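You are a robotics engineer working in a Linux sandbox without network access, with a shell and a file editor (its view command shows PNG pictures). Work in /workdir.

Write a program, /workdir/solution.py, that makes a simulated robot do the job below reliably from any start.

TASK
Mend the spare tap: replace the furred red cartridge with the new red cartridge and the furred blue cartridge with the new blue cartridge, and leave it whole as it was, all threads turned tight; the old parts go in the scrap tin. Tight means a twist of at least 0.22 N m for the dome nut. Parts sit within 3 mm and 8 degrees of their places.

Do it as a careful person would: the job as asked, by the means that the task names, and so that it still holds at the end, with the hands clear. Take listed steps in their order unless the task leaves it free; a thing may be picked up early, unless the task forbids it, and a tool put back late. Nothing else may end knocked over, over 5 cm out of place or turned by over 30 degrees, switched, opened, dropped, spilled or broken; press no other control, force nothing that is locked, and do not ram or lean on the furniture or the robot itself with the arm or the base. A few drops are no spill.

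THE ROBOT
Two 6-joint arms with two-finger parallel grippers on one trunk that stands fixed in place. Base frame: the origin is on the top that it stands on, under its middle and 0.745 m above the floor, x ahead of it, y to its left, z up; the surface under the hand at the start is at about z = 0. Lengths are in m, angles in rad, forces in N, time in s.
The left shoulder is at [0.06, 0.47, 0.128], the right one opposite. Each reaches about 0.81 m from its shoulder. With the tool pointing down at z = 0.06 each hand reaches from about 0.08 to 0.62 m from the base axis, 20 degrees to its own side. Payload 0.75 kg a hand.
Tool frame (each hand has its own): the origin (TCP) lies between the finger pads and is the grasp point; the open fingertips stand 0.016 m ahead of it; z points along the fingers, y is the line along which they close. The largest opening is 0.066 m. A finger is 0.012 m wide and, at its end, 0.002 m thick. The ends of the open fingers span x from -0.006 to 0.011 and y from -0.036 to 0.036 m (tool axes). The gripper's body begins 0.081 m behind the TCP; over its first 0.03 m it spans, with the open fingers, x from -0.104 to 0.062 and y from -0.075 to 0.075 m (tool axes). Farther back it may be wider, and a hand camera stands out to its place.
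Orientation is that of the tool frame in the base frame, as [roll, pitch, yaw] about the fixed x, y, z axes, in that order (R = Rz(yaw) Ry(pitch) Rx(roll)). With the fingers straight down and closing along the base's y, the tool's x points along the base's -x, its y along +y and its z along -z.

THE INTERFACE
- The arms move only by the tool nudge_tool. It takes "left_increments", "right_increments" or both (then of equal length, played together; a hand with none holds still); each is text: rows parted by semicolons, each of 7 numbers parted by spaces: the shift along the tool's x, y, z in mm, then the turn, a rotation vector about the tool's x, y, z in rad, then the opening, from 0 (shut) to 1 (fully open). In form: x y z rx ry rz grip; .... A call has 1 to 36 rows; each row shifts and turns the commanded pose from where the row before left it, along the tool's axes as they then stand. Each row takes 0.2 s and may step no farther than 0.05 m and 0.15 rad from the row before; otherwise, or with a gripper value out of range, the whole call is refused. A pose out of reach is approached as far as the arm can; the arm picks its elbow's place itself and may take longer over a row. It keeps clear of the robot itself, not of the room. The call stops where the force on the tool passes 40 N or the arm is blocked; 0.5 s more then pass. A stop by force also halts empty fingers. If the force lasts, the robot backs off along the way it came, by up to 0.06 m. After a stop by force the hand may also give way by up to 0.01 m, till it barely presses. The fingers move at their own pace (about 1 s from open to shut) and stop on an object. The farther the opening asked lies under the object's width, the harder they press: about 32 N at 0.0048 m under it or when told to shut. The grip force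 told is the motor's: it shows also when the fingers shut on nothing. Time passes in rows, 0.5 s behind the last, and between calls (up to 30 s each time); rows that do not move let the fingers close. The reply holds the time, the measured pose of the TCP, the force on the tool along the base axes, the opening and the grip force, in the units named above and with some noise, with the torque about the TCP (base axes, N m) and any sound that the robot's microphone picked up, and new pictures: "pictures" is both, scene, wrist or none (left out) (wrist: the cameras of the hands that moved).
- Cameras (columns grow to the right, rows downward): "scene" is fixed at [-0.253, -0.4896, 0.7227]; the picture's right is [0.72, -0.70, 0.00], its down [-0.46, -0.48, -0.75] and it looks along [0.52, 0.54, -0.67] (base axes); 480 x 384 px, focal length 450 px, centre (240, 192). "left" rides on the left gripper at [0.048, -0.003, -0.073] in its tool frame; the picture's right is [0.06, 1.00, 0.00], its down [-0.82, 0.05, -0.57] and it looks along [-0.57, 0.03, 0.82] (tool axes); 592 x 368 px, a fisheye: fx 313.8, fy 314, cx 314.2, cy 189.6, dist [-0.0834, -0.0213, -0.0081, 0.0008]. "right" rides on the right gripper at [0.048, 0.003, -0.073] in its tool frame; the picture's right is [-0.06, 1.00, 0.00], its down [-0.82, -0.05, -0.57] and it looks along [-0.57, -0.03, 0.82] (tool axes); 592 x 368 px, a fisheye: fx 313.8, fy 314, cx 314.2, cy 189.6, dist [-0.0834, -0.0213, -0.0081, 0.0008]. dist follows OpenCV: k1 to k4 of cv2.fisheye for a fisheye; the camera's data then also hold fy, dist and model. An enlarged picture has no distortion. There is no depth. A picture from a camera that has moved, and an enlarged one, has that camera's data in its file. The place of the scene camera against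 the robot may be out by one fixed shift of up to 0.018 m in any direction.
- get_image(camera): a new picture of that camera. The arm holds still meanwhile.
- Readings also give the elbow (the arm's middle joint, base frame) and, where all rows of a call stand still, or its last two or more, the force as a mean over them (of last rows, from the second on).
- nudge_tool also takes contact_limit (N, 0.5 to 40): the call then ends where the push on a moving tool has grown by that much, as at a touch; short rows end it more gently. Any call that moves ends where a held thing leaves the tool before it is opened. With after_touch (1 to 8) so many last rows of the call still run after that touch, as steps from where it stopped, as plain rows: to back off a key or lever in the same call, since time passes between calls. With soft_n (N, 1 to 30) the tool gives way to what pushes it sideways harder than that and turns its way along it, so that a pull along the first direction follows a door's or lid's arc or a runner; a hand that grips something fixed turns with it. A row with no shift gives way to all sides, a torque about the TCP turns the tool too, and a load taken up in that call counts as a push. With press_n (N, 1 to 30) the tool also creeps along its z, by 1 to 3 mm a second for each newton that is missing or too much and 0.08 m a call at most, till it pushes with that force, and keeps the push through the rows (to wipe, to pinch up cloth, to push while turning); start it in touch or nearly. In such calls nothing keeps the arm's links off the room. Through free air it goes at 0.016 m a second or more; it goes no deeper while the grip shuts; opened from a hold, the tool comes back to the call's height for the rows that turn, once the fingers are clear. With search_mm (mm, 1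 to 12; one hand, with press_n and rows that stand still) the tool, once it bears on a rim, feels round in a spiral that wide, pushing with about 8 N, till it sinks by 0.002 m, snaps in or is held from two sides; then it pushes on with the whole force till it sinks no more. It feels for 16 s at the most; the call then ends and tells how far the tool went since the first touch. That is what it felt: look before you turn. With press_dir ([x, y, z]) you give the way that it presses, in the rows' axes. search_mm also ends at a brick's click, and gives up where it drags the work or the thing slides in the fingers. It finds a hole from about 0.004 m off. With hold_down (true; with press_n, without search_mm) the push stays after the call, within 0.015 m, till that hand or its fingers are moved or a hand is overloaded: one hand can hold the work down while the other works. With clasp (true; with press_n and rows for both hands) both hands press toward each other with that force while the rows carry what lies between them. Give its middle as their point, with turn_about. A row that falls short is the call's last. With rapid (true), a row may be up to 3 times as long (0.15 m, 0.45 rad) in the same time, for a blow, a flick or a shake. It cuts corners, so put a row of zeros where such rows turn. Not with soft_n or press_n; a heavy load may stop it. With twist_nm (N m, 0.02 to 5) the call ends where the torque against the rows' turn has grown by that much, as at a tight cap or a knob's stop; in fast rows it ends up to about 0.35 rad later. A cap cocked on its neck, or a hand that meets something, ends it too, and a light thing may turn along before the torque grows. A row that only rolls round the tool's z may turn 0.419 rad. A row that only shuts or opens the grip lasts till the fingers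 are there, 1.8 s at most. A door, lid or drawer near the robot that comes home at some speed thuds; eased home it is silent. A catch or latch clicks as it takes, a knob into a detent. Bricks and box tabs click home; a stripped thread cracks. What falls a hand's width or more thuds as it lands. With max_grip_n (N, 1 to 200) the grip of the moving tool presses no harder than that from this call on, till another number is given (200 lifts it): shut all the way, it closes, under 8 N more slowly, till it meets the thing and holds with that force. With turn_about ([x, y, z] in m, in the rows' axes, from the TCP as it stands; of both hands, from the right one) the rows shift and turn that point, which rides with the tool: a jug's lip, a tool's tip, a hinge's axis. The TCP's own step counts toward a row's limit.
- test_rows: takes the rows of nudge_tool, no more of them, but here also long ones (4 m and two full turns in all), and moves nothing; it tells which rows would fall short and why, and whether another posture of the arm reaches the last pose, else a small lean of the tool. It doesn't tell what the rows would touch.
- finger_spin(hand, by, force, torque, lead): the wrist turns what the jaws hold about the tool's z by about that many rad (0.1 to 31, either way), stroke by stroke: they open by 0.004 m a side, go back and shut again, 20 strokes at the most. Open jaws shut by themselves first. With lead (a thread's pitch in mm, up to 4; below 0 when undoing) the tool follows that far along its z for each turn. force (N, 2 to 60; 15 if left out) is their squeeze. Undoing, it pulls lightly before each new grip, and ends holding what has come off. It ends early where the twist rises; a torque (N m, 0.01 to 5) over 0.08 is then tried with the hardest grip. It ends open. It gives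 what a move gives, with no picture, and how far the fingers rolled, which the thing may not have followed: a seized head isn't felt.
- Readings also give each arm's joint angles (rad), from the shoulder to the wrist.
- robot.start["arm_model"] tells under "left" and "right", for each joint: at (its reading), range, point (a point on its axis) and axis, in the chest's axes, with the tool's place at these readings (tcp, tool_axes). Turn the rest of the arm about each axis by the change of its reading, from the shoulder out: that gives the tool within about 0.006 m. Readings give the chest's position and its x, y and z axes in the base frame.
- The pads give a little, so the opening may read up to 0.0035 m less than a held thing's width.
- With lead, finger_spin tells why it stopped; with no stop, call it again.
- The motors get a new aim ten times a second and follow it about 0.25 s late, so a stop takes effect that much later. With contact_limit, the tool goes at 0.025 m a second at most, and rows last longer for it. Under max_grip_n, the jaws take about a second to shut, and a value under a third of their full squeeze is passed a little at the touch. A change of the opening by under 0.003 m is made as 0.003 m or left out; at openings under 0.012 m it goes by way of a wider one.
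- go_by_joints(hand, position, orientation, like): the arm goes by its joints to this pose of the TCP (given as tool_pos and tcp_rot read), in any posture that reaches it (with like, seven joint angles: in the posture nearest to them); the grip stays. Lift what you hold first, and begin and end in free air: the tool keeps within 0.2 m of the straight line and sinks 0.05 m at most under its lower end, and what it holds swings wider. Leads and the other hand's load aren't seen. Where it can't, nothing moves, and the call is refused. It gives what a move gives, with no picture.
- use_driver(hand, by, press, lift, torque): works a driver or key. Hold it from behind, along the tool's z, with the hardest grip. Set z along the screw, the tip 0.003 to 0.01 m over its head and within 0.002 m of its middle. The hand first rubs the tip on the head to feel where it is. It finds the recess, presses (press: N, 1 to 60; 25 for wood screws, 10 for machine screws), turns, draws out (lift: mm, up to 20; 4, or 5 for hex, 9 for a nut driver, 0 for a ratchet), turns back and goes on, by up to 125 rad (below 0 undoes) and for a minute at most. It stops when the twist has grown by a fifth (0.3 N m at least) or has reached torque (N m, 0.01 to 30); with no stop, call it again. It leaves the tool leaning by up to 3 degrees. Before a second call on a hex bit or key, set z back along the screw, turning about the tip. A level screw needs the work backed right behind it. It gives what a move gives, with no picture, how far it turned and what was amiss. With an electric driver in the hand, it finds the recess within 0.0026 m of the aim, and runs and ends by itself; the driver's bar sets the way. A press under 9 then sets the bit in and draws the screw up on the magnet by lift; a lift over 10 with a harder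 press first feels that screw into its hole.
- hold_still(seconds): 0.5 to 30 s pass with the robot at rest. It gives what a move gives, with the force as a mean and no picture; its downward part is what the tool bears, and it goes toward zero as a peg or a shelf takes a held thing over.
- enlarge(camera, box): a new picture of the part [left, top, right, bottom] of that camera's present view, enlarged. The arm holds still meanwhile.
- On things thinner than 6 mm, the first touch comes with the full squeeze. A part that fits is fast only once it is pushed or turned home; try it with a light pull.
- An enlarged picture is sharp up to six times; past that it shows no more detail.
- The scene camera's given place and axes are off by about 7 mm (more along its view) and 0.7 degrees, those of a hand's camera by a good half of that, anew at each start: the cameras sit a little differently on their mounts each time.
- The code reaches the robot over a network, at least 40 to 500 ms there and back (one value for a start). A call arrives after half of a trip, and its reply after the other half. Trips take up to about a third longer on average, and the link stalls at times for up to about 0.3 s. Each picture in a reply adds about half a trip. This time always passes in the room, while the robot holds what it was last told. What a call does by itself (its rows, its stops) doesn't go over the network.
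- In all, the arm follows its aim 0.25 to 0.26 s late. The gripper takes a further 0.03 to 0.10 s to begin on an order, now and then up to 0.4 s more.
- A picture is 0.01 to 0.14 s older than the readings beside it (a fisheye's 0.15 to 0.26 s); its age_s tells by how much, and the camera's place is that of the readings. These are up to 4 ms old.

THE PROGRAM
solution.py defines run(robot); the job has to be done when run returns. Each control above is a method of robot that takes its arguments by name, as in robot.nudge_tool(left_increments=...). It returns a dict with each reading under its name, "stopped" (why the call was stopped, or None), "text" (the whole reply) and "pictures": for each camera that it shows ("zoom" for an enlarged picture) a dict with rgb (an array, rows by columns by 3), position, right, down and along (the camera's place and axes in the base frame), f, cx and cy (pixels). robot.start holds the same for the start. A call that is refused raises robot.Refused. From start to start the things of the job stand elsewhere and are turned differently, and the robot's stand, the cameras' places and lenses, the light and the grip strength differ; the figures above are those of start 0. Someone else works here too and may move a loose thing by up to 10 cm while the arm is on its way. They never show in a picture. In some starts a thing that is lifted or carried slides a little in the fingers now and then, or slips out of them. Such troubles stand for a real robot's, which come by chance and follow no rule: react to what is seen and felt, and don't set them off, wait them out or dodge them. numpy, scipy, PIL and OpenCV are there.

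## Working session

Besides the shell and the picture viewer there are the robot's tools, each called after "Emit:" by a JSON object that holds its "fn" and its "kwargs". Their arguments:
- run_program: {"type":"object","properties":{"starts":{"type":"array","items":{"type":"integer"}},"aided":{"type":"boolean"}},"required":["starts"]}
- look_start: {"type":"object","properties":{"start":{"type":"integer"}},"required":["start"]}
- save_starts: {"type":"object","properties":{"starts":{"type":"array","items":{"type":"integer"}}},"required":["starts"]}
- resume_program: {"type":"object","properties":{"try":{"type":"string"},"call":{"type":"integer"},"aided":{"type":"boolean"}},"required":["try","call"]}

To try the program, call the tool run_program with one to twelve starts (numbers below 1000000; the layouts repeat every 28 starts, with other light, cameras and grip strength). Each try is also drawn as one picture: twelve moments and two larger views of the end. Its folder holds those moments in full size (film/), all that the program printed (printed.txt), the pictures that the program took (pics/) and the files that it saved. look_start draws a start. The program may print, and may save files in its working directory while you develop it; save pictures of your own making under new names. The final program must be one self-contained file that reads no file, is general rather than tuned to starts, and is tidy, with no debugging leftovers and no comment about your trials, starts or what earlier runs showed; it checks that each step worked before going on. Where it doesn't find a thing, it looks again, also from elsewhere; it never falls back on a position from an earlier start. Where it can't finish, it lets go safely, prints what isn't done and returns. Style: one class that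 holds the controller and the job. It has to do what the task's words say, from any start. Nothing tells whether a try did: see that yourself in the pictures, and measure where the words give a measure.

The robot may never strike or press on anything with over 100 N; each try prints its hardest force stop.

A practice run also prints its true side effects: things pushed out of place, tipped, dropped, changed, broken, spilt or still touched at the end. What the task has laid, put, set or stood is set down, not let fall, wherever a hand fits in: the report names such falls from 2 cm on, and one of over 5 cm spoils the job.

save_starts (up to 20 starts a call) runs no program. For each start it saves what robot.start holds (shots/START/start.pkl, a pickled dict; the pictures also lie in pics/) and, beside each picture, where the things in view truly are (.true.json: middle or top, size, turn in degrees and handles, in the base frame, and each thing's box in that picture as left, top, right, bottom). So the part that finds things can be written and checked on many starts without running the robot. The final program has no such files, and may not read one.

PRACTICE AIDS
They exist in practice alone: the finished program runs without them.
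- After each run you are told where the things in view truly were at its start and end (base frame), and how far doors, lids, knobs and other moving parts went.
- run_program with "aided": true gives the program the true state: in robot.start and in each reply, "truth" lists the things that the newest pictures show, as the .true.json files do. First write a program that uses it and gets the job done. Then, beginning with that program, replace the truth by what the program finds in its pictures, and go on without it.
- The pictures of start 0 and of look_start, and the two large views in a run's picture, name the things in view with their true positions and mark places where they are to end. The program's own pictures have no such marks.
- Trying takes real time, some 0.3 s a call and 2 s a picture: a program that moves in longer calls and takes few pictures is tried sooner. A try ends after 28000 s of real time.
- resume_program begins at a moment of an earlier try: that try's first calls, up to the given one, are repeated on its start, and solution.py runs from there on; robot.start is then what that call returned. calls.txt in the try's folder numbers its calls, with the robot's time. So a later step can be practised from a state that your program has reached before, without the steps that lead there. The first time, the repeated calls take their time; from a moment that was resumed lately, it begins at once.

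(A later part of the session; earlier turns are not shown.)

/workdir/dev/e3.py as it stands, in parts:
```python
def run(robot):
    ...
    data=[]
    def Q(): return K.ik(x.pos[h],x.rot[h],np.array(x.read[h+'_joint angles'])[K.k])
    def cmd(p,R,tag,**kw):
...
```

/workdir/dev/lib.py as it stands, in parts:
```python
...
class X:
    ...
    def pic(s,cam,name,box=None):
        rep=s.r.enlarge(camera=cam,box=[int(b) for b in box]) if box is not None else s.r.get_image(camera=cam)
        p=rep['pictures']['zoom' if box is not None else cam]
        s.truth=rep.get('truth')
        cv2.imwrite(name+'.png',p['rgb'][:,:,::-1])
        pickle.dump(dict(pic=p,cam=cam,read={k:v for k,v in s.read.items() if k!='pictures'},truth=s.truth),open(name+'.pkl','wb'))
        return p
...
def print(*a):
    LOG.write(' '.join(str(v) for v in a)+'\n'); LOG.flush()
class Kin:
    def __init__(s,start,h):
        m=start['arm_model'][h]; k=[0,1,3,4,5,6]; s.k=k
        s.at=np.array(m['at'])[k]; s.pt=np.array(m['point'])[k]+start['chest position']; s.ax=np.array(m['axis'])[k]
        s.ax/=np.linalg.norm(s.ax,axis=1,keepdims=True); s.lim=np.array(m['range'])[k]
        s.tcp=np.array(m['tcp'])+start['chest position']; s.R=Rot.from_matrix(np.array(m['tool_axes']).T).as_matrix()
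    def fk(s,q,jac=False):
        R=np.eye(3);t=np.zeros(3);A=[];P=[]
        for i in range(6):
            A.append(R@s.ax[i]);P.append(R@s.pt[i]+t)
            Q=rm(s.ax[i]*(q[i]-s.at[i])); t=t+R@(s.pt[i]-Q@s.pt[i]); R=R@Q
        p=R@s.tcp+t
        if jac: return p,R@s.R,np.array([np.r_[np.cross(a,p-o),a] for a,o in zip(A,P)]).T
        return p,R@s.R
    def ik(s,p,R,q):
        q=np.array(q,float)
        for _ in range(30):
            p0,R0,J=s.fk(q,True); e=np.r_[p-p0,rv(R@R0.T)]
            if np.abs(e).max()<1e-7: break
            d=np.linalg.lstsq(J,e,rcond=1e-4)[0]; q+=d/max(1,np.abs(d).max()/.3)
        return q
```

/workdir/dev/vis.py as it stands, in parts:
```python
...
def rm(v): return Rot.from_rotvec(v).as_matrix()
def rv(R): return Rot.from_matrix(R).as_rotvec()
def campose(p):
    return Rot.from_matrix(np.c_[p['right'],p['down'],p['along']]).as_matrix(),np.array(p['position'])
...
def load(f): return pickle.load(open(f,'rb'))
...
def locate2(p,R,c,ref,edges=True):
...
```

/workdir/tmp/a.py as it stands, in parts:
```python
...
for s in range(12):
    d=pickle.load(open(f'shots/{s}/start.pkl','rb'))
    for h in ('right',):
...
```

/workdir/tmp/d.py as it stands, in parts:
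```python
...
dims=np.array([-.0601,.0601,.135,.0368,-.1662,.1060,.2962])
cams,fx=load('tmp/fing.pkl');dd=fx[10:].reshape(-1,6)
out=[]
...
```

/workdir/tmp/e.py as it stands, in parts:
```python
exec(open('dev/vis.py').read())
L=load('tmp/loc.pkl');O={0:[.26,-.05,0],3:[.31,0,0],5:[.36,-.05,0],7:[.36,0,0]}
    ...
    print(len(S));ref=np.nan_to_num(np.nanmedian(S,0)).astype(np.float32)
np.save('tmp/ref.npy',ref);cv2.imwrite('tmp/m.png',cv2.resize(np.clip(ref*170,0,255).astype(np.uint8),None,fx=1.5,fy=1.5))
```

View /workdir/tmp/m.png

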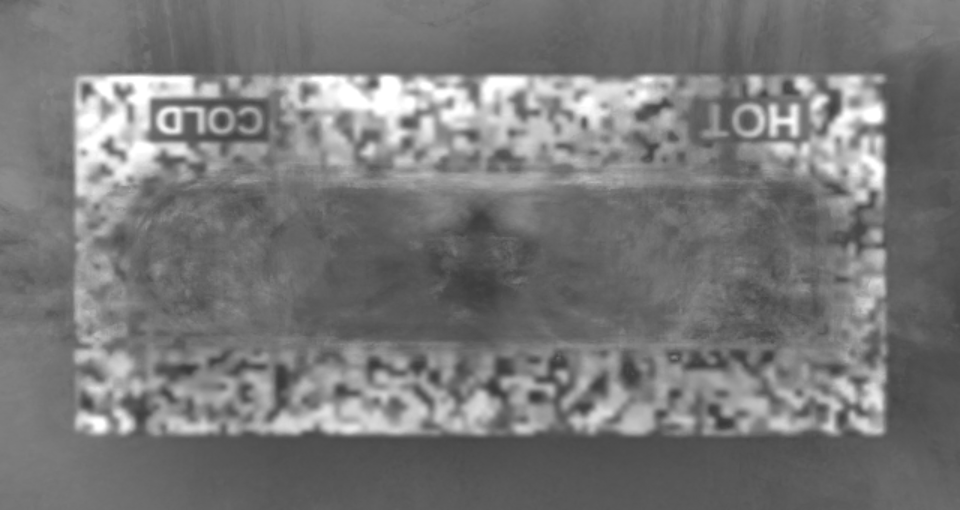

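```bash
cd /workdir; cat > tmp/f.py <<'E'
exec(open('dev/vis.py').read())
import glob,os
src=open('dev/lib.py').read();exec(src[src.index('class Kin'):])
O={0:[.26,-.05,0],3:[.31,0,0],5:[.36,-.05,0],7:[.36,0,0]}
ref=np.load('tmp/ref.npy');ref=(ref,np.ones(ref.shape,bool))
cams,fx=load('tmp/fing.pkl');dd=fx[10:].reshape(-1,6)
if not os.path.exists('tmp/loc2.pkl'):
  out={}
  for i,s in enumerate(O):
    for j,h in enumerate(('right','left')):
      K=Kin(load(f'shots/{s}/start.pkl'),h)
      fs=sorted(glob.glob(f'runs/006_start{s}/v_{h}_*.pkl'))
      if s==5 and h=='right': fs+=sorted(glob.glob('runs/007_start5/j*.pkl'))
      for f in fs:
        D=load(f);p=D['pic'];R0,c0=campose(p);r=D['read']
        R,c,d=locate2(p,R0,c0-O[s],ref)
        Rr=R0@cams[2*i+j][1].T;pr=c0-Rr@cams[2*i+j][0]
        q=K.ik(pr,Rr,np.array(r[h+'_joint angles'])[K.k])
        out.setdefault((s,h),[]).append(dict(f=f.split('/')[-1],R=R,c=c+O[s],q=q,d=d))
  pickle.dump(out,open('tmp/loc2.pkl','wb'))
out=load('tmp/loc2.pkl')
for i,s in enumerate(O):
  for j,h in enumerate(('right','left')):
    K=Kin(load(f'shots/{s}/start.pkl'),h);ci=2*i+j
    L=[l for l in out[s,h] if l['d']['nt']>=12 and l['d']['rt']<.35]
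    def parts(v):
        cm=cams[ci][0]+dd[ci,:3]+v[6:9];Rm=rm(v[9:12])@rm(dd[ci,3:])@cams[ci][1];E=[]
        for l in L:
            p,R=K.fk(l['q']+v[:6]);Rt=l['R']@Rm.T;pt=l['c']-Rt@cm
            E.append(np.r_[pt-p-v[12:15],rv(Rt@R.T)])
        return np.array(E)
    f=least_squares(lambda v:np.r_[(parts(v)/([.0005]*3+[.003]*3)).ravel(),v[:6]/.05,v[6:9]/.002,v[9:12]/.01,v[12:]/.005],np.zeros(15),x_scale=.001,loss='soft_l1')
    E=parts(f.x)*([1e3]*3+[57.3]*3)
    print(s,h,len(L),len(out[s,h]),'dq',np.round(np.degrees(f.x[:6]),1),'mount',np.round(f.x[6:9]*1e3,1),np.round(f.x[9:12]*57,2),'base',np.round(f.x[12:]*1e3,1),'rms',np.round(E.std(0),2))
    if s==5 and h=='right':
        for l,e in zip(L,E): print('  ',l['f'][:-4],np.round(e,2),l['d']['nt'],round(l['d']['rt'],2),round(l['d']['re'],2))
E
time python3 tmp/f.py
```

```text
0 right 25 25 dq [-0.2 -0.2  0.3  1.5 -0.3 -0.1] mount [ 0.1 -0.5 -0. ] [-0.67 -0.04  0.03] base [ 0.2 -0.5 -0.5] rms [1.   0.77 1.31 0.2  0.15 0.11]
0 left 25 25 dq [ 0.1 -0.2 -0.5 -1.1 -0.9 -2.4] mount [0.6 0.8 0. ] [ 0.17 -0.44  0.02] base [-6.  -2.1 -2.1] rms [0.94 0.99 1.62 0.21 0.09 0.09]
3 right 25 25 dq [ 0.8  0.3 -0.5 -3.1  0.4  2. ] mount [-0.   0.  -0.4] [-0.17 -0.41  0.06] base [-1.   2.2 -1.4] rms [0.7  0.59 1.44 0.13 0.12 0.07]
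3 left 25 25 dq [ 0.   0.4 -0.8 -1.9  1.8  2. ] mount [ 0.1  1.  -0.5] [ 0.28 -0.24 -0.14] base [-0.2 -3.6 -3.6] rms [0.69 0.91 1.57 0.28 0.17 0.13]
5 right 61 61 dq [ 0.5  0.3 -0.2 -1.4  0.2  0.1] mount [-0.4 -0.8 -0.9] [-0.96  0.07  0.05] base [-0.6  0.5  0.1] rms [0.38 0.31 0.58 0.09 0.09 0.08]
   v_right_00 [-1.29  0.14  0.69  0.   -0.27  0.19] 74 0.07 0.16
   v_right_01 [ 0.07  0.04 -0.09  0.    0.08  0.12] 60 0.04 0.19
   v_right_02 [-0.07  0.09 -1.26 -0.1   0.   -0.03] 61 0.1 0.2
   v_right_03 [-0.32 -0.06 -0.96 -0.   -0.04 -0.08] 90 0.08 0.26
   v_right_04 [ 0.02 -0.03  0.12 -0.1   0.02 -0.29] 107 0.05 0.3
   v_right_05 [-0.07 -0.21  0.36  0.08  0.05  0.03] 78 0.08 0.31
   v_right_06 [-0.1  -0.08 -0.02 -0.02  0.01  0.08] 109 0.05 0.24
   v_right_07 [ 0.21  0.12 -0.35  0.01 -0.04 -0.  ] 92 0.09 0.24
   v_right_08 [-0.12  0.25 -0.18 -0.01 -0.07 -0.01] 58 0.09 0.24
   v_right_09 [ 0.33 -0.08  0.07  0.07  0.17 -0.06] 39 0.08 0.17
   v_right_10 [ 0.47 -0.22  0.06  0.09  0.23 -0.09] 28 0.04 0.15
   v_right_11 [ 0.21 -0.24  0.26  0.08  0.18 -0.11] 39 0.08 0.18
   v_right_12 [-0.27  0.06 -0.3  -0.02 -0.06 -0.01] 58 0.08 0.25
   v_right_13 [-0.41  0.14 -0.32 -0.02 -0.08  0.  ] 66 0.07 0.2
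   v_right_14 [ 0.72 -0.03  0.84  0.09 -0.18 -0.06] 63 0.1 0.21
   v_right_15 [ 0.68 -0.45 -0.12  0.16 -0.   -0.12] 63 0.06 0.31
   v_right_16 [-1.09 -0.62 -1.99 -0.26  0.15 -0.01] 55 0.09 0.25
   v_right_17 [-0.63 -0.32 -1.71 -0.23 -0.01 -0.04] 62 0.1 0.21
   v_right_18 [-0.23  0.98  1.82  0.33 -0.23 -0.01] 63 0.09 0.24
   v_right_19 [ 0.47  0.96  0.99  0.18 -0.24 -0.  ] 57 0.08 0.25
   v_right_20 [ 0.11 -0.6  -0.67 -0.    0.04 -0.06] 61 0.08 0.2
   v_right_21 [-0.13 -0.04 -0.05 -0.03 -0.08 -0.06] 37 0.08 0.23
   v_right_22 [-0.35 -0.31 -0.93  0.05 -0.09 -0.05] 51 0.06 0.15
   v_right_23 [-0.06  0.02  0.15 -0.01  0.02 -0.02] 104 0.05 0.18
   v_right_24 [ 0.22 -0.6   0.35  0.03 -0.05 -0.05] 97 0.06 0.21
   j0_05 [ 0.25 -0.16 -0.11 -0.03  0.02 -0.05] 97 0.05 0.29
   j0_08 [-0.46  0.46 -0.05 -0.02  0.    0.08] 101 0.05 0.28
   j0_11 [-0.31  0.31 -0.01 -0.02  0.    0.06] 107 0.05 0.28
   j0_17 [-0.22  0.39  0.29  0.03  0.04  0.07] 99 0.05 0.25
   j0_20 [ 0.4  -0.11 -0.2   0.    0.03 -0.03] 100 0.05 0.24
   j0_23 [ 0.24 -0.2   0.03 -0.01  0.   -0.07] 105 0.05 0.25
   j1_05 [-0.36 -0.21  0.26  0.01  0.03  0.  ] 102 0.06 0.29
   j1_08 [ 0.04  0.03 -0.12 -0.03  0.05  0.  ] 102 0.05 0.32
   j1_11 [ 0.34 -0.07 -0.77 -0.16  0.07 -0.  ] 103 0.05 0.26
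   j1_17 [-0.12  0.17 -0.11 -0.07  0.03  0.03] 108 0.05 0.25
   j1_20 [-0.06 -0.08  0.01 -0.01  0.01  0.02] 110 0.05 0.3
   j1_23 [-0.27 -0.26  1.34  0.11 -0.1   0.03] 106 0.05 0.26
   j2_05 [ 0.61  0.26  0.49  0.07 -0.04  0.02] 103 0.05 0.35
   j2_08 [ 0.06  0.03 -0.18 -0.05  0.01  0.04] 104 0.06 0.32
   j2_11 [-0.1  -0.2  -0.05 -0.04  0.03  0.01] 105 0.05 0.24
   j2_17 [-0.08 -0.02  0.02 -0.02  0.07  0.03] 96 0.04 0.26
   j2_20 [-0.3  -0.17 -0.15  0.   -0.    0.04] 95 0.04 0.26
   j2_23 [ 0.01 -0.15  0.17  0.03 -0.01  0.02] 109 0.05 0.28
   j3_05 [ 0.07  0.18  0.19 -0.05 -0.02  0.03] 98 0.05 0.3
   j3_08 [-0.71  0.59  0.1   0.16  0.19  0.03] 97 0.04 0.3
   j3_11 [-0.1   0.09  0.09  0.02  0.04  0.03] 107 0.05 0.27
   j3_17 [0.2  0.04 0.28 0.01 0.02 0.02] 105 0.04 0.28
   j3_20 [ 0.3  -0.18  0.03 -0.08 -0.06  0.  ] 106 0.05 0.25
   j3_23 [ 0.58 -0.32 -0.07 -0.15 -0.13  0.02] 108 0.05 0.27
   j4_05 [ 0.73  0.74 -0.13  0.2  -0.19  0.03] 105 0.05 0.3
   j4_08 [-0.19  0.33 -0.19 -0.07  0.02  0.01] 105 0.05 0.28
   j4_11 [ 0.16  0.2   0.02 -0.03  0.    0.01] 107 0.05 0.31
   j4_17 [ 0.13 -0.01  0.03  0.    0.01  0.02] 97 0.05 0.26
   j4_20 [ 0.05 -0.07 -0.03 -0.01  0.01  0.02] 95 0.05 0.26
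   j4_23 [ 0.3   0.16  0.08 -0.   -0.01  0.01] 106 0.05 0.25
   j5_05 [-0.2   0.22  0.29 -0.02  0.02  0.02] 105 0.05 0.27
   j5_08 [ 0.06  0.05 -0.03 -0.02  0.04 -0.13] 106 0.05 0.28
   j5_11 [-0.23  0.04  0.06 -0.04  0.01 -0.04] 107 0.06 0.27
   j5_17 [ 0.18  0.05  0.32 -0.02  0.02 -0.  ] 106 0.05 0.26
   j5_20 [-0.19  0.03 -0.02 -0.04  0.02  0.26] 107 0.05 0.26
   j5_23 [ 0.14 -0.14 -0.03 -0.02  0.01  0.12] 106 0.05 0.28
5 left 23 25 dq [-1.2 -0.6 -0.1  4.   1.6 -1.5] mount [-0.1  0.4 -0.3] [ 0.12 -0.26  0.02] base [ 4.9  3.5 -2.4] rms [0.84 0.46 1.28 0.12 0.1  0.11]
7 right 25 25 dq [-0.4  0.1 -0.3  1.   1.1 -2.2] mount [ 0.2 -0.3  0.1] [-0.35 -0.4  -0.05] base [ 2.  -1.1 -1.3] rms [0.24 0.22 0.22 0.05 0.07 0.05]
7 left 25 25 dq [-0.2  0.1 -0.3 -0.3  0.8 -3.5] mount [0.2 1.  0.1] [ 0.14 -0.43  0.03] base [ 0.6 -0.9 -1.4] rms [0.23 0.32 0.27 0.08 0.05 0.05]
real	0m44.964s
user	0m38.207s
sys	0m3.453s
```

```bash
cd /workdir; mkdir -p src; cat > src/00_head.py <<'E'
"""Mend the spare tap: swap both furred cartridges for new ones and put the tap together again.

All places are in the tap's frame: its origin lies on the table midway between the two valves,
x points away from the spout's mouth, y towards the hot valve and z up.
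"""
from types import SimpleNamespace

import cv2
import numpy as np
from scipy.ndimage import gaussian_filter1d, map_coordinates
from scipy.optimize import least_squares
from scipy.spatial.transform import Rotation

# The robot.
JOINTS = [0, 1, 3, 4, 5, 6]
FULL_GAP = 0.066
# Corners of a finger's outline in the tool frame, y counted outwards from its pad.
FINGER = np.array([[0.0135, 0.0148, -0.0100], [0.00965, 0.0, 0.0155],
                   [-0.0005, -0.0002, 0.0155], [-0.0179, 0.0047, -0.0300]])

# The tap, the slab under it and the green of the board under that.
BOARD_Z, SLAB_Z = 0.009, 0.0365
SLAB = (-0.060, 0.060, -0.135, 0.135)
BOARD = (-0.1662, 0.1058, -0.296, 0.296)
VALVE_Y = 0.09
UP = np.array([0.0, 0.0, 1.0])


class Trouble(Exception):
    """A step has failed in a way that the job cannot get past."""


def turn(vector):
    return Rotation.from_rotvec(vector).as_matrix()


def turn_of(matrix):
    return Rotation.from_matrix(matrix).as_rotvec()


def unit(vector):
    vector = np.asarray(vector, float)
    return vector / (np.linalg.norm(vector, axis=-1, keepdims=True) + 1e-12)


def wrap(angle, period=360.0):
    return (angle + period / 2) % period - period / 2


def heading(vector):
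    return np.degrees(np.arctan2(vector[1], vector[0]))


def upright(yaw):
    return turn(np.radians(yaw) * UP)


def downward(yaw, lean=0.0):
    """The tool pointing down, its camera looking along `yaw`; `lean` swings the tips that way."""
    return upright(yaw) @ turn([0, np.radians(180 - lean), 0])


def project(lens, points):
    """Pixels of points given in a camera's own axes."""
    x, y, z = np.moveaxis(points, -1, 0)
    if "dist" in lens:
        off_axis = np.hypot(x, y) + 1e-12
        angle = np.arctan2(off_axis, z)
        scale = angle * np.polyval([*lens["dist"][::-1], 1], np.minimum(angle, 1.3) ** 2) / off_axis
    else:
        scale = 1 / np.maximum(z, 1e-4)
    return np.stack([lens["f"] * scale * x + lens["cx"],
                     lens.get("fy", lens["f"]) * scale * y + lens["cy"]], -1)


def sight_lines(lens, pixels):
    """Directions of pixels in a camera's own axes."""
    pixels = np.asarray(pixels, float)
    x = (pixels[..., 0] - lens["cx"]) / lens["f"]
    y = (pixels[..., 1] - lens["cy"]) / lens.get("fy", lens["f"])
    if "dist" not in lens:
        return unit(np.stack([x, y, np.ones_like(x)], -1))
    radius = np.hypot(x, y) + 1e-12
    table = np.linspace(0, 1.3, 400)
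    angle = np.interp(radius, table * np.polyval([*lens["dist"][::-1], 1], table ** 2), table)
    return np.stack([np.sin(angle) * x / radius, np.sin(angle) * y / radius, np.cos(angle)], -1)


def sample(image, pixels, order=1):
    return map_coordinates(image, [pixels[..., 1], pixels[..., 0]], order=order, cval=0)


def find_edges(image, usable, pixels, normals, reach):
    """Where `image` rises most steeply along each normal: the places and the steepness."""
    steps = np.arange(-reach - 4, reach + 4.01, 0.5)
    line = pixels[:, None] + steps[None, :, None] * normals[:, None]
    along = (normals[:, ::-1] * [1.5, -1.5])[:, None]
    profile = sum(sample(image, line + k * along) for k in (-1, 0, 1)) / 3
    slope = 2 * gaussian_filter1d(profile, 2.4, axis=1, order=1)
    slope[sample(usable, line, 0) == 0] = 0
    slope[:, :8] = slope[:, -8:] = 0
    rows, best = np.arange(len(pixels)), np.clip(slope.argmax(1), 1, len(steps) - 2)
    before, peak, after = slope[rows, best - 1], slope[rows, best], slope[rows, best + 1]
    offset = steps[best] + 0.25 * np.clip((before - after) / (before - 2 * peak + after - 1e-9), -2, 2)
    return pixels + offset[:, None] * normals, np.where((before > 0) & (after > 0), peak, 0)


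def edge_normals(to_pixels, points, tangents, outwards):
    """Pixels of points on an edge, and the edge's normals there that point to the `outwards` side."""
    pixels = to_pixels(points)
    normals = unit(to_pixels(points + 1e-4 * tangents) - pixels)[:, ::-1] * [-1, 1]
    side = ((to_pixels(points + 1e-4 * outwards) - pixels) * normals).sum(1)
    return pixels, normals * np.sign(side)[:, None]


E
cat > src/10_motion.py <<'E'
class TapMender:
    """Controls both arms, finds the things with the hand cameras and does the job."""

    def __init__(self, robot):
        self.robot = robot
        self.left, self.right = self.arms = [self.make_arm("left", 1), self.make_arm("right", -1)]
        self.read(robot.start)

    # ------------------------------------------------------------------ kinematics

    def make_arm(self, name, side):
        start = self.robot.start
        model, picture = start["arm_model"][name], start["pictures"][name]
        chest, axes = np.array(start["chest position"]), np.array(start["chest axes"])
        tool = Rotation.from_euler("xyz", start[name + "_tcp_rot"]).as_matrix()
        return SimpleNamespace(
            name=name, side=side, grip=1.0,
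            at=np.array(model["at"])[JOINTS], limits=np.array(model["range"])[JOINTS],
            points=np.array(model["point"])[JOINTS] @ axes + chest,
            axes=unit(np.array(model["axis"])[JOINTS] @ axes),
            tcp=np.array(model["tcp"]) @ axes + chest,
            tool=turn(turn_of((np.array(model["tool_axes"]) @ axes).T)),
            camera_place=tool.T @ (picture["position"] - np.array(start[name + "_tool_pos"])),
            camera_axes=tool.T @ self.picture_axes(picture), lens=picture,
            # Joint offsets (6), shift of the stand (3), shift and turn of the camera (3 + 3).
            errors=np.zeros(15), origin=np.zeros(3), yaw=0.0,
            # Half of each joint's dead band, and where the command stands within it.
            play=np.radians([0.22, 0.8, 0.33, 0.22, 0.35, 0.35]), slack=np.zeros(6))

    @staticmethod
    def picture_axes(picture):
        return turn(turn_of(np.c_[picture["right"], picture["down"], picture["along"]]))

    @staticmethod
    def forward(arm, joints):
        """The tool's place, axes and Jacobian in the base frame."""
        rotation, shift, axes, points = np.eye(3), np.zeros(3), [], []
        for axis, point, step in zip(arm.axes, arm.points, turn(arm.axes * (joints - arm.at)[:, None])):
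            axes.append(rotation @ axis)
            points.append(rotation @ point + shift)
            shift = shift + rotation @ (point - step @ point)
            rotation = rotation @ step
        place = rotation @ arm.tcp + shift
        return place, rotation @ arm.tool, np.c_[np.cross(axes, place - np.array(points)), axes].T

    def inverse(self, arm, place, axes, joints):
        """The joints next to the given ones that reach a pose in the base frame, or None."""
        for _ in range(40):
            now, now_axes, jacobian = self.forward(arm, joints)
            error = np.r_[place - now, turn_of(axes @ now_axes.T)]
            if np.abs(error).max() < 1e-5:
                return joints
            step = np.linalg.solve(jacobian.T @ jacobian + 1e-6 * np.eye(6), jacobian.T @ error)
            joints = joints + step / max(1, np.abs(step).max() / 0.4)
        return None

    def pose(self, arm, joints=None, errors=None):
        """The tool's true place and axes in the tap's frame."""
        errors = arm.errors if errors is None else errors
        place, axes, _ = self.forward(arm, (arm.joints if joints is None else joints) + errors[:6])
        back = upright(-arm.yaw)
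        return back @ (place + errors[6:9] - arm.origin), back @ axes

    def solve(self, arm, place, axes, near=None):
        """The joint readings at which the tool has a pose in the tap's frame, or None."""
        out = upright(arm.yaw)
        joints = self.inverse(arm, out @ place + arm.origin - arm.errors[6:9], out @ axes,
                              (arm.joints if near is None else near) + arm.errors[:6])
        if joints is None:
            return None
        joints = joints - arm.errors[:6]
        joints[5] = wrap(joints[5], 2 * np.pi)
        margin = np.array([0.1, 0.1, 0.25, 0.1, 0.1, 0.15])
        inside = (joints > arm.limits[:, 0] + margin) & (joints < arm.limits[:, 1] - margin)
        return joints if inside.all() else None

    def mount(self, arm, errors=None):
        """The camera's true place and axes in the tool frame."""
        errors = arm.errors if errors is None else errors
        return arm.camera_place + errors[9:12], turn(errors[12:15]) @ arm.camera_axes

    # ------------------------------------------------------------------ motion

    def read(self, reply):
        self.reply = reply
        for arm in self.arms:
            name = arm.name
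            if name + "_tool_pos" not in reply:
                continue
            coarse = np.array(reply[name + "_joint angles"])[JOINTS]
            axes = Rotation.from_euler("xyz", reply[name + "_tcp_rot"]).as_matrix()
            fine = self.inverse(arm, np.array(reply[name + "_tool_pos"]), axes, coarse)
            arm.joints = coarse if fine is None or np.abs(fine - coarse).max() > 0.02 else fine
            arm.gap, arm.squeeze = reply[name + "_finger_gap"], reply[name + "_grasp_force"]
            arm.force, arm.moment = np.array(reply[name + "_force"]), np.array(reply[name + "_moment"])
        return reply

    def send(self, arm, rows, **options):
        """Plays rows of shift (m) and turn; returns why the arm was stopped, or None."""
        for first in range(0, len(rows), 36):
            text = ";".join(" ".join(f"{v:.5f}" for v in (*np.multiply(row[:3], 1000), *row[3:], arm.grip))
                            for row in rows[first:first + 36])
            reply = self.read(self.robot.nudge_tool(**{arm.name + "_increments": text}, **options))
            if reply["stopped"]:
                arm.slack = np.zeros(6)
                return reply["stopped"]
        return None

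    def follow(self, arm, path, rest=0, dead=0.0, **options):
        """Leads the joints along a path, taking up each one's dead band wherever it reverses."""
        before, slack = arm.joints, arm.slack.copy()
        commands, last = [before + slack], before
        for joints in path:
            moving = np.abs(joints - last) > np.maximum(dead, 1e-4)
            slack = np.where(moving, np.sign(joints - last) * arm.play, slack)
            last = np.where(moving, joints, last)
            commands.append(last + slack)
        rows = []
        for start, end in zip(commands, commands[1:]):
            place, axes, _ = self.forward(arm, start)
            next_place, next_axes, _ = self.forward(arm, end)
            shift, spin = axes.T @ (next_place - place), turn_of(axes.T @ next_axes)
            parts = int(max(np.linalg.norm(shift) / 0.048, np.linalg.norm(spin) / 0.148)) + 1
            rows += [np.r_[turn(spin * i / parts).T @ shift, spin] / parts for i in range(parts)]
        stopped = self.send(arm, rows + [np.zeros(6)] * rest, **options)
        if not stopped:
            lag = np.clip(commands[-1] - arm.joints, -arm.play, arm.play)
            far = np.abs(arm.joints - before) > 3 * arm.play
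            arm.slack = np.where(far, slack, lag)
        return stopped

    def line(self, arm, place, axes, step, start=None):
        """Joint readings along the straight line to a pose; the wrist rolls the way it has room."""
        start = arm.joints if start is None else start
        goal = self.solve(arm, place, axes, start)
        if goal is None:
            return None
        first, first_axes = self.pose(arm, start)
        spin = turn_of(first_axes.T @ self.pose(arm, np.r_[goal[:5], start[5]])[1])
        roll = goal[5] - start[5]
        count = int(max(np.linalg.norm(place - first) / step,
                        (np.linalg.norm(spin) + abs(roll)) / 0.135)) + 1
        path, joints = [], start
        for i in range(1, count + 1):
            joints = self.solve(arm, first + (place - first) * i / count,
                                first_axes @ turn(spin * i / count), joints)
            if joints is None:
                joints = start + (goal - start) * i / count
            path.append(np.r_[joints[:5], start[5] + roll * i / count])
        return path

    def move(self, arm, *poses, step=0.03, rest=0, may_stop=False, **options):
        """Moves in straight lines through poses, each a place and axes."""
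        path = []
        for place, axes in poses:
            part = self.line(arm, np.asarray(place, float), axes, step, path[-1] if path else None)
            if part is None:
                raise Trouble(f"the {arm.name} arm cannot reach {np.round(place, 3)}")
            path += part
        stopped = self.follow(arm, path, rest, **options)
        if stopped and not may_stop:
            raise Trouble(f"the {arm.name} arm was stopped: {stopped}")
        return stopped

    def settle(self, arm, place, axes, within=0.0006, point=(0, 0, 0), tries=10):
        """Corrects the pose until a point of the tool is within reach of its aim; returns the miss."""
        aim = place + axes @ point
        for attempt in range(tries + 1):
            now, now_axes = self.pose(arm)
            error, twist = aim - now - now_axes @ point, turn_of(axes @ now_axes.T)
            miss = np.linalg.norm(error * [1, 1, 0.4])
            level = np.linalg.norm(twist) < np.radians(0.8)
            if (level and miss < within * (1 + attempt / tries)) or attempt == tries:
                return miss
            goal = self.solve(arm, place, axes)
            if goal is None:
                raise Trouble(f"the {arm.name} arm cannot reach {np.round(place, 3)}")
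            if level:
                # The wrist sticks and slips, so the three big joints take up what it leaves.
                goal = arm.joints.copy()
                reached = lambda q: (lambda p, r: p + r @ point)(*self.pose(arm, q))
                slopes = np.array([reached(goal + 1e-4 * e) - reached(goal) for e in np.eye(6)[:3]]).T / 1e-4
                goal[:3] += np.linalg.solve(slopes, error)
            self.follow(arm, [arm.joints + (goal - arm.joints) * k for k in (0.5, 0.85, 1.0)], rest=1,
                        dead=np.radians(0.006))

    def measure_play(self, arm):
        """Swings every joint to and fro to learn its dead band."""
        middle, swing = arm.joints, np.radians([1.5, 2.5, 1.5, 1.5, 1.5, 1.5]) * [1, 1, 1, 1, 1, -1]
        guess, ends = arm.play.copy(), []
        for way in (1, -1, 1, -1, 1):
            start, command = arm.joints, arm.joints + arm.slack
            goal = middle + way * swing
            self.follow(arm, [start + (goal - start) * k for k in (0.3, 0.6, 0.8, 0.92, 1.0)], rest=1)
            ends.append(way * (goal + way * guess - command - (arm.joints - start)) / 2)
        arm.play = np.clip(np.mean(ends[1:], 0), 0.3 * guess, 3 * guess)
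        arm.slack = np.sign(swing) * arm.play

    def jaws(self, arm, gap, force=200):
        """Opens the fingers to a gap, or shuts them (gap 0) with a force."""
        arm.grip = min(gap / FULL_GAP, 1.0)
        self.send(arm, [np.zeros(6)], max_grip_n=force)

    def rest(self, seconds=0.5):
        self.read(self.robot.hold_still(seconds=seconds))

E
cat > src/20_calib.py <<'E'
    # ------------------------------------------------------------------ pictures

    def look(self, arm, around=None, radius=0.05, fresh=True):
        """A picture from a hand at rest, enlarged around a place if one is given."""
        if fresh:
            self.rest()
        if around is None:
            picture = self.robot.get_image(camera=arm.name)["pictures"][arm.name]
        else:
            whole = self.view(arm, arm.lens)
            middle = whole.pixels(np.asarray(around))
            half = arm.lens["f"] * radius / np.linalg.norm(around - whole.place)
            size = np.array(arm.lens["rgb"].shape[1::-1])
            half = np.clip(half, 30, size[1] / 2 - 1)
            middle = np.clip(middle, half, size - half)
            box = [int(v) for v in (*(middle - half), *(middle + half))]
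            picture = self.robot.enlarge(camera=arm.name, box=box)["pictures"]["zoom"]
        return self.view(arm, picture)

    def view(self, arm, picture, joints=None, errors=None):
        """A hand camera's picture with the camera's true pose in the tap's frame."""
        joints = arm.joints if joints is None else joints
        tool, tool_axes = self.pose(arm, joints, errors)
        place, axes = self.mount(arm, errors)
        place, axes = tool + tool_axes @ place, tool_axes @ axes
        return SimpleNamespace(arm=arm, picture=picture, joints=joints, gap=arm.gap, place=place, axes=axes,
                               tool=tool, tool_axes=tool_axes,
                               pixels=lambda points: project(picture, (points - place) @ axes))

    @staticmethod
    def unhidden(picture):
        """Mask of the pixels that show neither the black robot nor the rim of the lens."""
        value = cv2.GaussianBlur(picture["rgb"].max(2), (0, 0), 1)
        dark = (value < 0.27 * np.percentile(value, 85)).astype(np.uint8)
        mask = 1 - cv2.dilate(cv2.morphologyEx(dark, cv2.MORPH_OPEN, np.ones((7, 7))), np.ones((9, 9)))
        mask[:4] = mask[-4:] = mask[:, :4] = mask[:, -4:] = 0
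        if "dist" in picture:
            rows, columns = np.indices(mask.shape)
            mask[np.hypot(columns - picture["cx"], rows - picture["cy"]) > 0.89 * picture["f"]] = 0
        return mask

    @staticmethod
    def greenness(picture):
        rgb = picture["rgb"].astype(np.float32)
        return cv2.GaussianBlur(rgb[..., 1] - 0.92 * rgb[..., 0], (0, 0), 0.8)

    # ------------------------------------------------------------------ calibration

    def find_board(self, shots):
        """Origin, yaw and score of the tap's frame from (picture, place, axes) in the base frame."""
        cell = 0.005
        x, y = np.meshgrid(np.arange(-0.25, 0.95, cell), np.arange(-0.7, 0.7, cell), indexing="ij")
        floor = np.stack([x, y, np.full_like(x, 0.02)], -1)
        votes = np.zeros(x.shape, np.float32)
        for picture, place, axes in shots:
            red, green, blue = np.moveaxis(cv2.GaussianBlur(picture["rgb"], (0, 0), 1).astype(np.float32), -1, 0)
            vote = np.clip(10 * (green / (red + 1) - 1.05), -1, 1) * self.unhidden(picture)
            points = (floor - place) @ axes
            votes += sample(vote, project(picture, points)) * (points[..., 2] > 0.02)
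        votes = np.clip(votes, -1, 1)
        u, v = np.meshgrid(*[np.arange(-76, 77) * cell] * 2, indexing="ij")
        best = (-np.inf, None, None)
        for yaw in np.arange(-44, 45, 2.0):
            a, b, _ = np.moveaxis(np.stack([u, v, 0 * u], -1) @ upright(yaw), -1, 0)
            inside = lambda box, grow=0.0: ((a > box[0] - grow) & (a < box[1] + grow)
                                            & (b > box[2] - grow) & (b < box[3] + grow))
            pattern = (2.0 * (inside(BOARD) & ~inside(SLAB)) - inside(BOARD, 0.04)).astype(np.float32)
            scores = cv2.matchTemplate(votes, pattern, cv2.TM_CCORR) / np.abs(pattern).sum()
            i, j = np.unravel_index(scores.argmax(), scores.shape)
            if scores[i, j] > best[0]:
                best = (scores[i, j], np.array([x[i + 76, j + 76], y[i + 76, j + 76], 0]), yaw)
        return best

    @staticmethod
    def fixture_edges(eye):
        """Points on the outlines of slab and board, their tangents, and the ways to the green."""
        points, tangents, greens = [], [], []
        for box, inwards in ((SLAB, False), (BOARD, True)):
            for k, bound in enumerate(box):
                across, along = np.eye(3)[k // 2], np.eye(3)[1 - k // 2]
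                out = across * (1 if k % 2 else -1)
                height = BOARD_Z if inwards or (eye - bound * across) @ out > 0 else SLAB_Z
                spots = np.linspace(*box[2 - k // 2 * 2:4 - k // 2 * 2], 62 // (1 + k // 2))[1:-1]
                points.append(bound * across + spots[:, None] * along + height * UP)
                tangents += [along] * len(spots)
                greens += [-out if inwards else out] * len(spots)
        return np.vstack(points), np.array(tangents), np.array(greens)

    @staticmethod
    def finger_edges(gap):
        """Points on the outlines of both fingers, their tangents, and the ways to the background."""
        points, tangents, outwards = [], [], []
        corners = FINGER + [0, gap / 2, 0]
        for side in (1, -1):
            for k, (first, last, count, out) in enumerate(((0.2, 0.92, 14, [1, 0, 1]), (0.2, 0.8, 8, [0, -1, 0]),
                                                           (0.08, 0.9, 22, [0, -1, 0]))):
                a, b = corners[k:k + 2] * [1, side, 1]
                points.append(a + np.linspace(first, last, count)[:, None] * (b - a))
                tangents += [unit(b - a)] * count
                outwards += [np.multiply(out, [1, side, 1]) if k else np.array([-1.0, 0, 1])] * count
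        return np.vstack(points), np.array(tangents), np.array(outwards, float)

    def fit_errors(self, arm, tap_views, finger_views, stages):
        """Fits the arm's errors to the edges in its pictures; returns the share of edges that agree."""
        spread = np.array([0.02, 0.012, 0.012, 0.04, 0.04, 0.04, 0.02, 0.02, 0.004] + [0.005] * 3 + [0.008] * 3)
        for view in tap_views + finger_views:
            if not hasattr(view, "image"):
                fingers = any(view is other for other in finger_views)
                view.image = (cv2.GaussianBlur(view.picture["rgb"].mean(2).astype(np.float32), (0, 0), 0.8)
                              if fingers else self.greenness(view.picture))
                view.usable = np.ones(view.image.shape, np.uint8) if fingers else self.unhidden(view.picture)

        def tap_pixels(view, errors):
            return self.view(arm, view.picture, view.joints, errors).pixels

        def finger_pixels(view, errors):
            place, axes = self.mount(arm, errors)
            return lambda points: project(view.picture, (points - place) @ axes)

        for reach, scale in stages:
            found = []
            for views, mapping, zoom in ((tap_views, tap_pixels, 1), (finger_views, finger_pixels, 2)):
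                for view in views:
                    if mapping is tap_pixels:
                        edges = self.fixture_edges(self.view(arm, view.picture, view.joints).place)
                    else:
                        edges = self.finger_edges(view.gap)
                    pixels, normals = edge_normals(mapping(view, arm.errors), *edges)
                    seen, steepness = find_edges(view.image, view.usable, pixels, normals, reach * zoom)
                    good = steepness > 1.5
                    found.append((view, mapping, edges[0][good], seen[good], normals[good]))

            def misses(errors):
                parts = [((mapping(view, errors)(points) - seen) * normals).sum(1)
                         for view, mapping, points, seen, normals in found]
                return np.concatenate(parts + [2 * scale * errors / spread])

            fit = least_squares(misses, arm.errors, loss="cauchy", f_scale=scale, x_scale=spread, max_nfev=12)
            arm.errors = fit.x
        ends = np.cumsum([0] + [len(entry[2]) for entry in found])
        return [np.sum(np.abs(fit.fun[a:b]) < 1.2) for a, b in zip(ends, ends[1:])], np.diff(ends)

E
cat > tmp/g.py <<'E'
import pickle,time,glob
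src=''.join(open(f).read() for f in sorted(glob.glob('src/[012]*.py')));exec(src)
np.set_printoptions(precision=2, suppress=True, linewidth=220)
import json
load=lambda f:pickle.load(open(f,'rb'))
for s in range(30):
    st=load(f'shots/{s}/start.pkl');m=TapMender(SimpleNamespace(start=st))
    t=time.time()
    sc,o,yaw=m.find_board([(p,p['position'],m.picture_axes(p)) for p in st['pictures'].values()])
    b=[x for c in('scene','left','right') for x in json.load(open(f'shots/{s}/pics/000_{c}.true.json'))['things'] if x['name']=='green work board'][0]['centre']
    print(s,round(sc,2),((o-b)[:2]-[.03,0])*1000,yaw,end=' | ')
print(time.time()-t)
O={0:[.26,-.05,0],3:[.31,0,0],5:[.36,-.05,0],7:[.36,0,0]}
ref=load('tmp/loc2.pkl')
for s in O:
  for h in ('right','left'):
    st=load(f'shots/{s}/start.pkl');m=TapMender(SimpleNamespace(start=st));a=getattr(m,h)
    sc,o,yaw=m.find_board([(p,p['position'],m.picture_axes(p)) for p in st['pictures'].values()])
    a.origin,a.yaw=o,yaw
    def V(f):
        D=load(f);m.read(D['read']);return m.view(a,D['pic'])
    tv=[V(f'runs/006_start{s}/v_{h}_{k:02d}.pkl') for k in (0,1,2,4,5,7,10,23)]
    fv=[V(f'runs/006_start{s}/fz_{h}_{g}.pkl') for g in (1,0.3)]
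    t=time.time()
    m.fit_errors(a,[],fv,[(25,6),(10,2),(3,.5)])
    r=m.fit_errors(a,tv,fv,[(35,8),(20,4),(10,2),(5,1),(3,.5),(3,.5)])
    E=[]
    for l in ref[s,h][:25]:
        v=V(f'runs/006_start{s}/'+l['f']);E.append(np.r_[(v.place+O[s]-l['c'])*1000,np.degrees(turn_of(v.axes@l['R'].T))])
    print(s,h,round(time.time()-t,1),np.array(r[0]),r[1],'\n   ',np.degrees(a.errors[:6]),a.errors[6:12]*1000,np.degrees(a.errors[12:]),'\n    vs texture',np.median(E,0),np.std(E,0))
E
python3 tmp/g.py
```

```text
0 0.5 [-15.  15.] 2.0 | 1 0.54 [5. 0.] 2.0 | 2 0.66 [-5.  5.] 0.0 | 3 0.41 [ -5. -10.] -2.0 | 4 0.46 [0. 0.] -2.0 | 5 0.48 [-10.  10.] -2.0 | 6 0.52 [  5. -10.] 2.0 | 7 0.63 [-5.  5.] 2.0 | 8 0.5 [15. 15.] -2.0 | 9 0.56 [ 0. 10.] -2.0 | 10 0.51 [-5. -5.] 2.0 | 11 0.17 [-5.  5.] -2.0 | 12 0.36 [ 5. -5.] 2.0 | 13 0.42 [-10.  10.] 2.0 | 14 0.58 [ -5. -10.] -2.0 | 15 0.34 [-15.   0.] 2.0 | 16 0.53 [-5. 10.] 2.0 | 17 0.45 [ 5. 15.] 2.0 | 18 0.58 [-10.   5.] -2.0 | 19 0.55 [10.  0.] -2.0 | 20 0.54 [  5. -20.] -2.0 | 21 0.52 [ -5. -20.] 2.0 | 22 0.59 [ 5. 15.] -2.0 | 23 0.41 [-15.   0.] 2.0 | 24 0.57 [ 0. 20.] -2.0 | 25 0.61 [ 0. -5.] -2.0 | 26 0.52 [ 5. -5.] -2.0 | 27 0.4 [ -5. -25.] -2.0 | 28 0.47 [-10. -10.] 2.0 | 29 0.42 [0. 5.] 2.0 | 0.11969614028930664
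0 right 1.0 [169 136 117 189 176 193 118 193  57  60] [176 141 125 201 192 201 125 227  60  62] 
    [ 1.54  0.1   0.27  1.6  -0.46  0.48] [-1.76  8.42  1.48 -1.73  0.97  1.34] [-0.05 -0.93  0.02] 
    vs texture [ 0.26  0.55 -0.01 -0.09  0.07 -0.  ] [0.99 0.64 1.12 0.19 0.15 0.1 ]
0 left 1.6 [144 160  35 213 173 194  94 245  60  60] [193 201 127 217 203 199 105 252  61  60] 
    [-0.8  -0.97  0.9  -1.18 -1.3  -1.05] [-30.1    5.54  -1.16  -0.26   1.81   1.07] [-0.04 -0.53 -0.23] 
    vs texture [-0.38 -0.48  0.14  0.09 -0.18  0.06] [0.81 1.53 1.31 0.2  0.09 0.1 ]
3 right 1.5 [ 72 169  34 216 198 182 118 158  60  60] [181 173 106 222 208 192 125 193  61  60] 
    [-1.16  0.06 -0.49 -3.2   0.81  2.48] [-21.29   3.91  -3.25   4.5   -1.45  -1.46] [ 0.16 -0.15  0.24] 
    vs texture [-0.22  1.12 -0.1  -0.06 -0.01 -0.06] [0.72 0.5  1.23 0.12 0.11 0.08]
3 left 1.6 [133 145  32 231 199 177  96 224  60  60] [183 169 134 245 205 192 108 237  62  60] 
    [ 3.91  0.25  1.82 -1.98 -0.59  4.43] [24.33  0.69 10.28  5.8  -0.92 -6.04] [-0.6  -0.57  0.5 ] 
    vs texture [-0.26 -1.31  0.12  0.2   0.01  0.13] [1.3  2.84 1.06 0.33 0.19 0.13]
5 right 0.9 [183 161 122 178 176 181 101 215  57  60] [187 162 128 199 194 192 113 227  59  60] 
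    [-1.54  0.37 -0.1  -1.32  0.12  1.11] [-24.28  22.4    1.38  -3.75   3.22   6.75] [ 0.09 -0.2  -0.11] 
    vs texture [ 0.52  1.18  0.   -0.06  0.17 -0.  ] [0.56 0.36 0.58 0.11 0.1  0.06]
5 left 2.0 [182 175 112 183 176 177  10 209  54  58] [197 194 162 218 193 193  56 237  60  60] 
    [ 0.83 -0.8  -0.45  3.69  2.12 -1.05] [14.03 21.32 -5.78  3.39  1.65  5.89] [-0.15 -0.17  0.27] 
    vs texture [ 0.24 -0.21 -0.54 -0.1  -0.32 -0.03] [9.66 0.71 0.86 0.2  0.21 0.16]
7 right 1.0 [175 171 123 202 161 180 101 196  57  60] [182 175 130 218 173 187 110 214  60  60] 
    [ 1.58  0.13 -0.12  1.06  1.06 -1.91] [13.96 -4.82  0.05  0.68  0.83  1.3 ] [-0.47 -0.54  0.22] 
    vs texture [ 0.26  1.03 -0.04 -0.07  0.08 -0.02] [0.43 0.37 0.38 0.09 0.08 0.05]
7 left 1.0 [181 173 101 199 146 168  93 222  60  60] [196 191 113 221 177 183 103 240  60  60] 
    [-2.29 -0.36 -0.23 -0.29  1.17 -3.44] [-20.14  -9.2   -4.62  -2.63   2.15   3.86] [ 0.31 -0.15 -0.06] 
    vs texture [-0.48 -0.53 -0.29  0.01 -0.11 -0.  ] [0.45 0.59 0.23 0.1  0.07 0.07]
```

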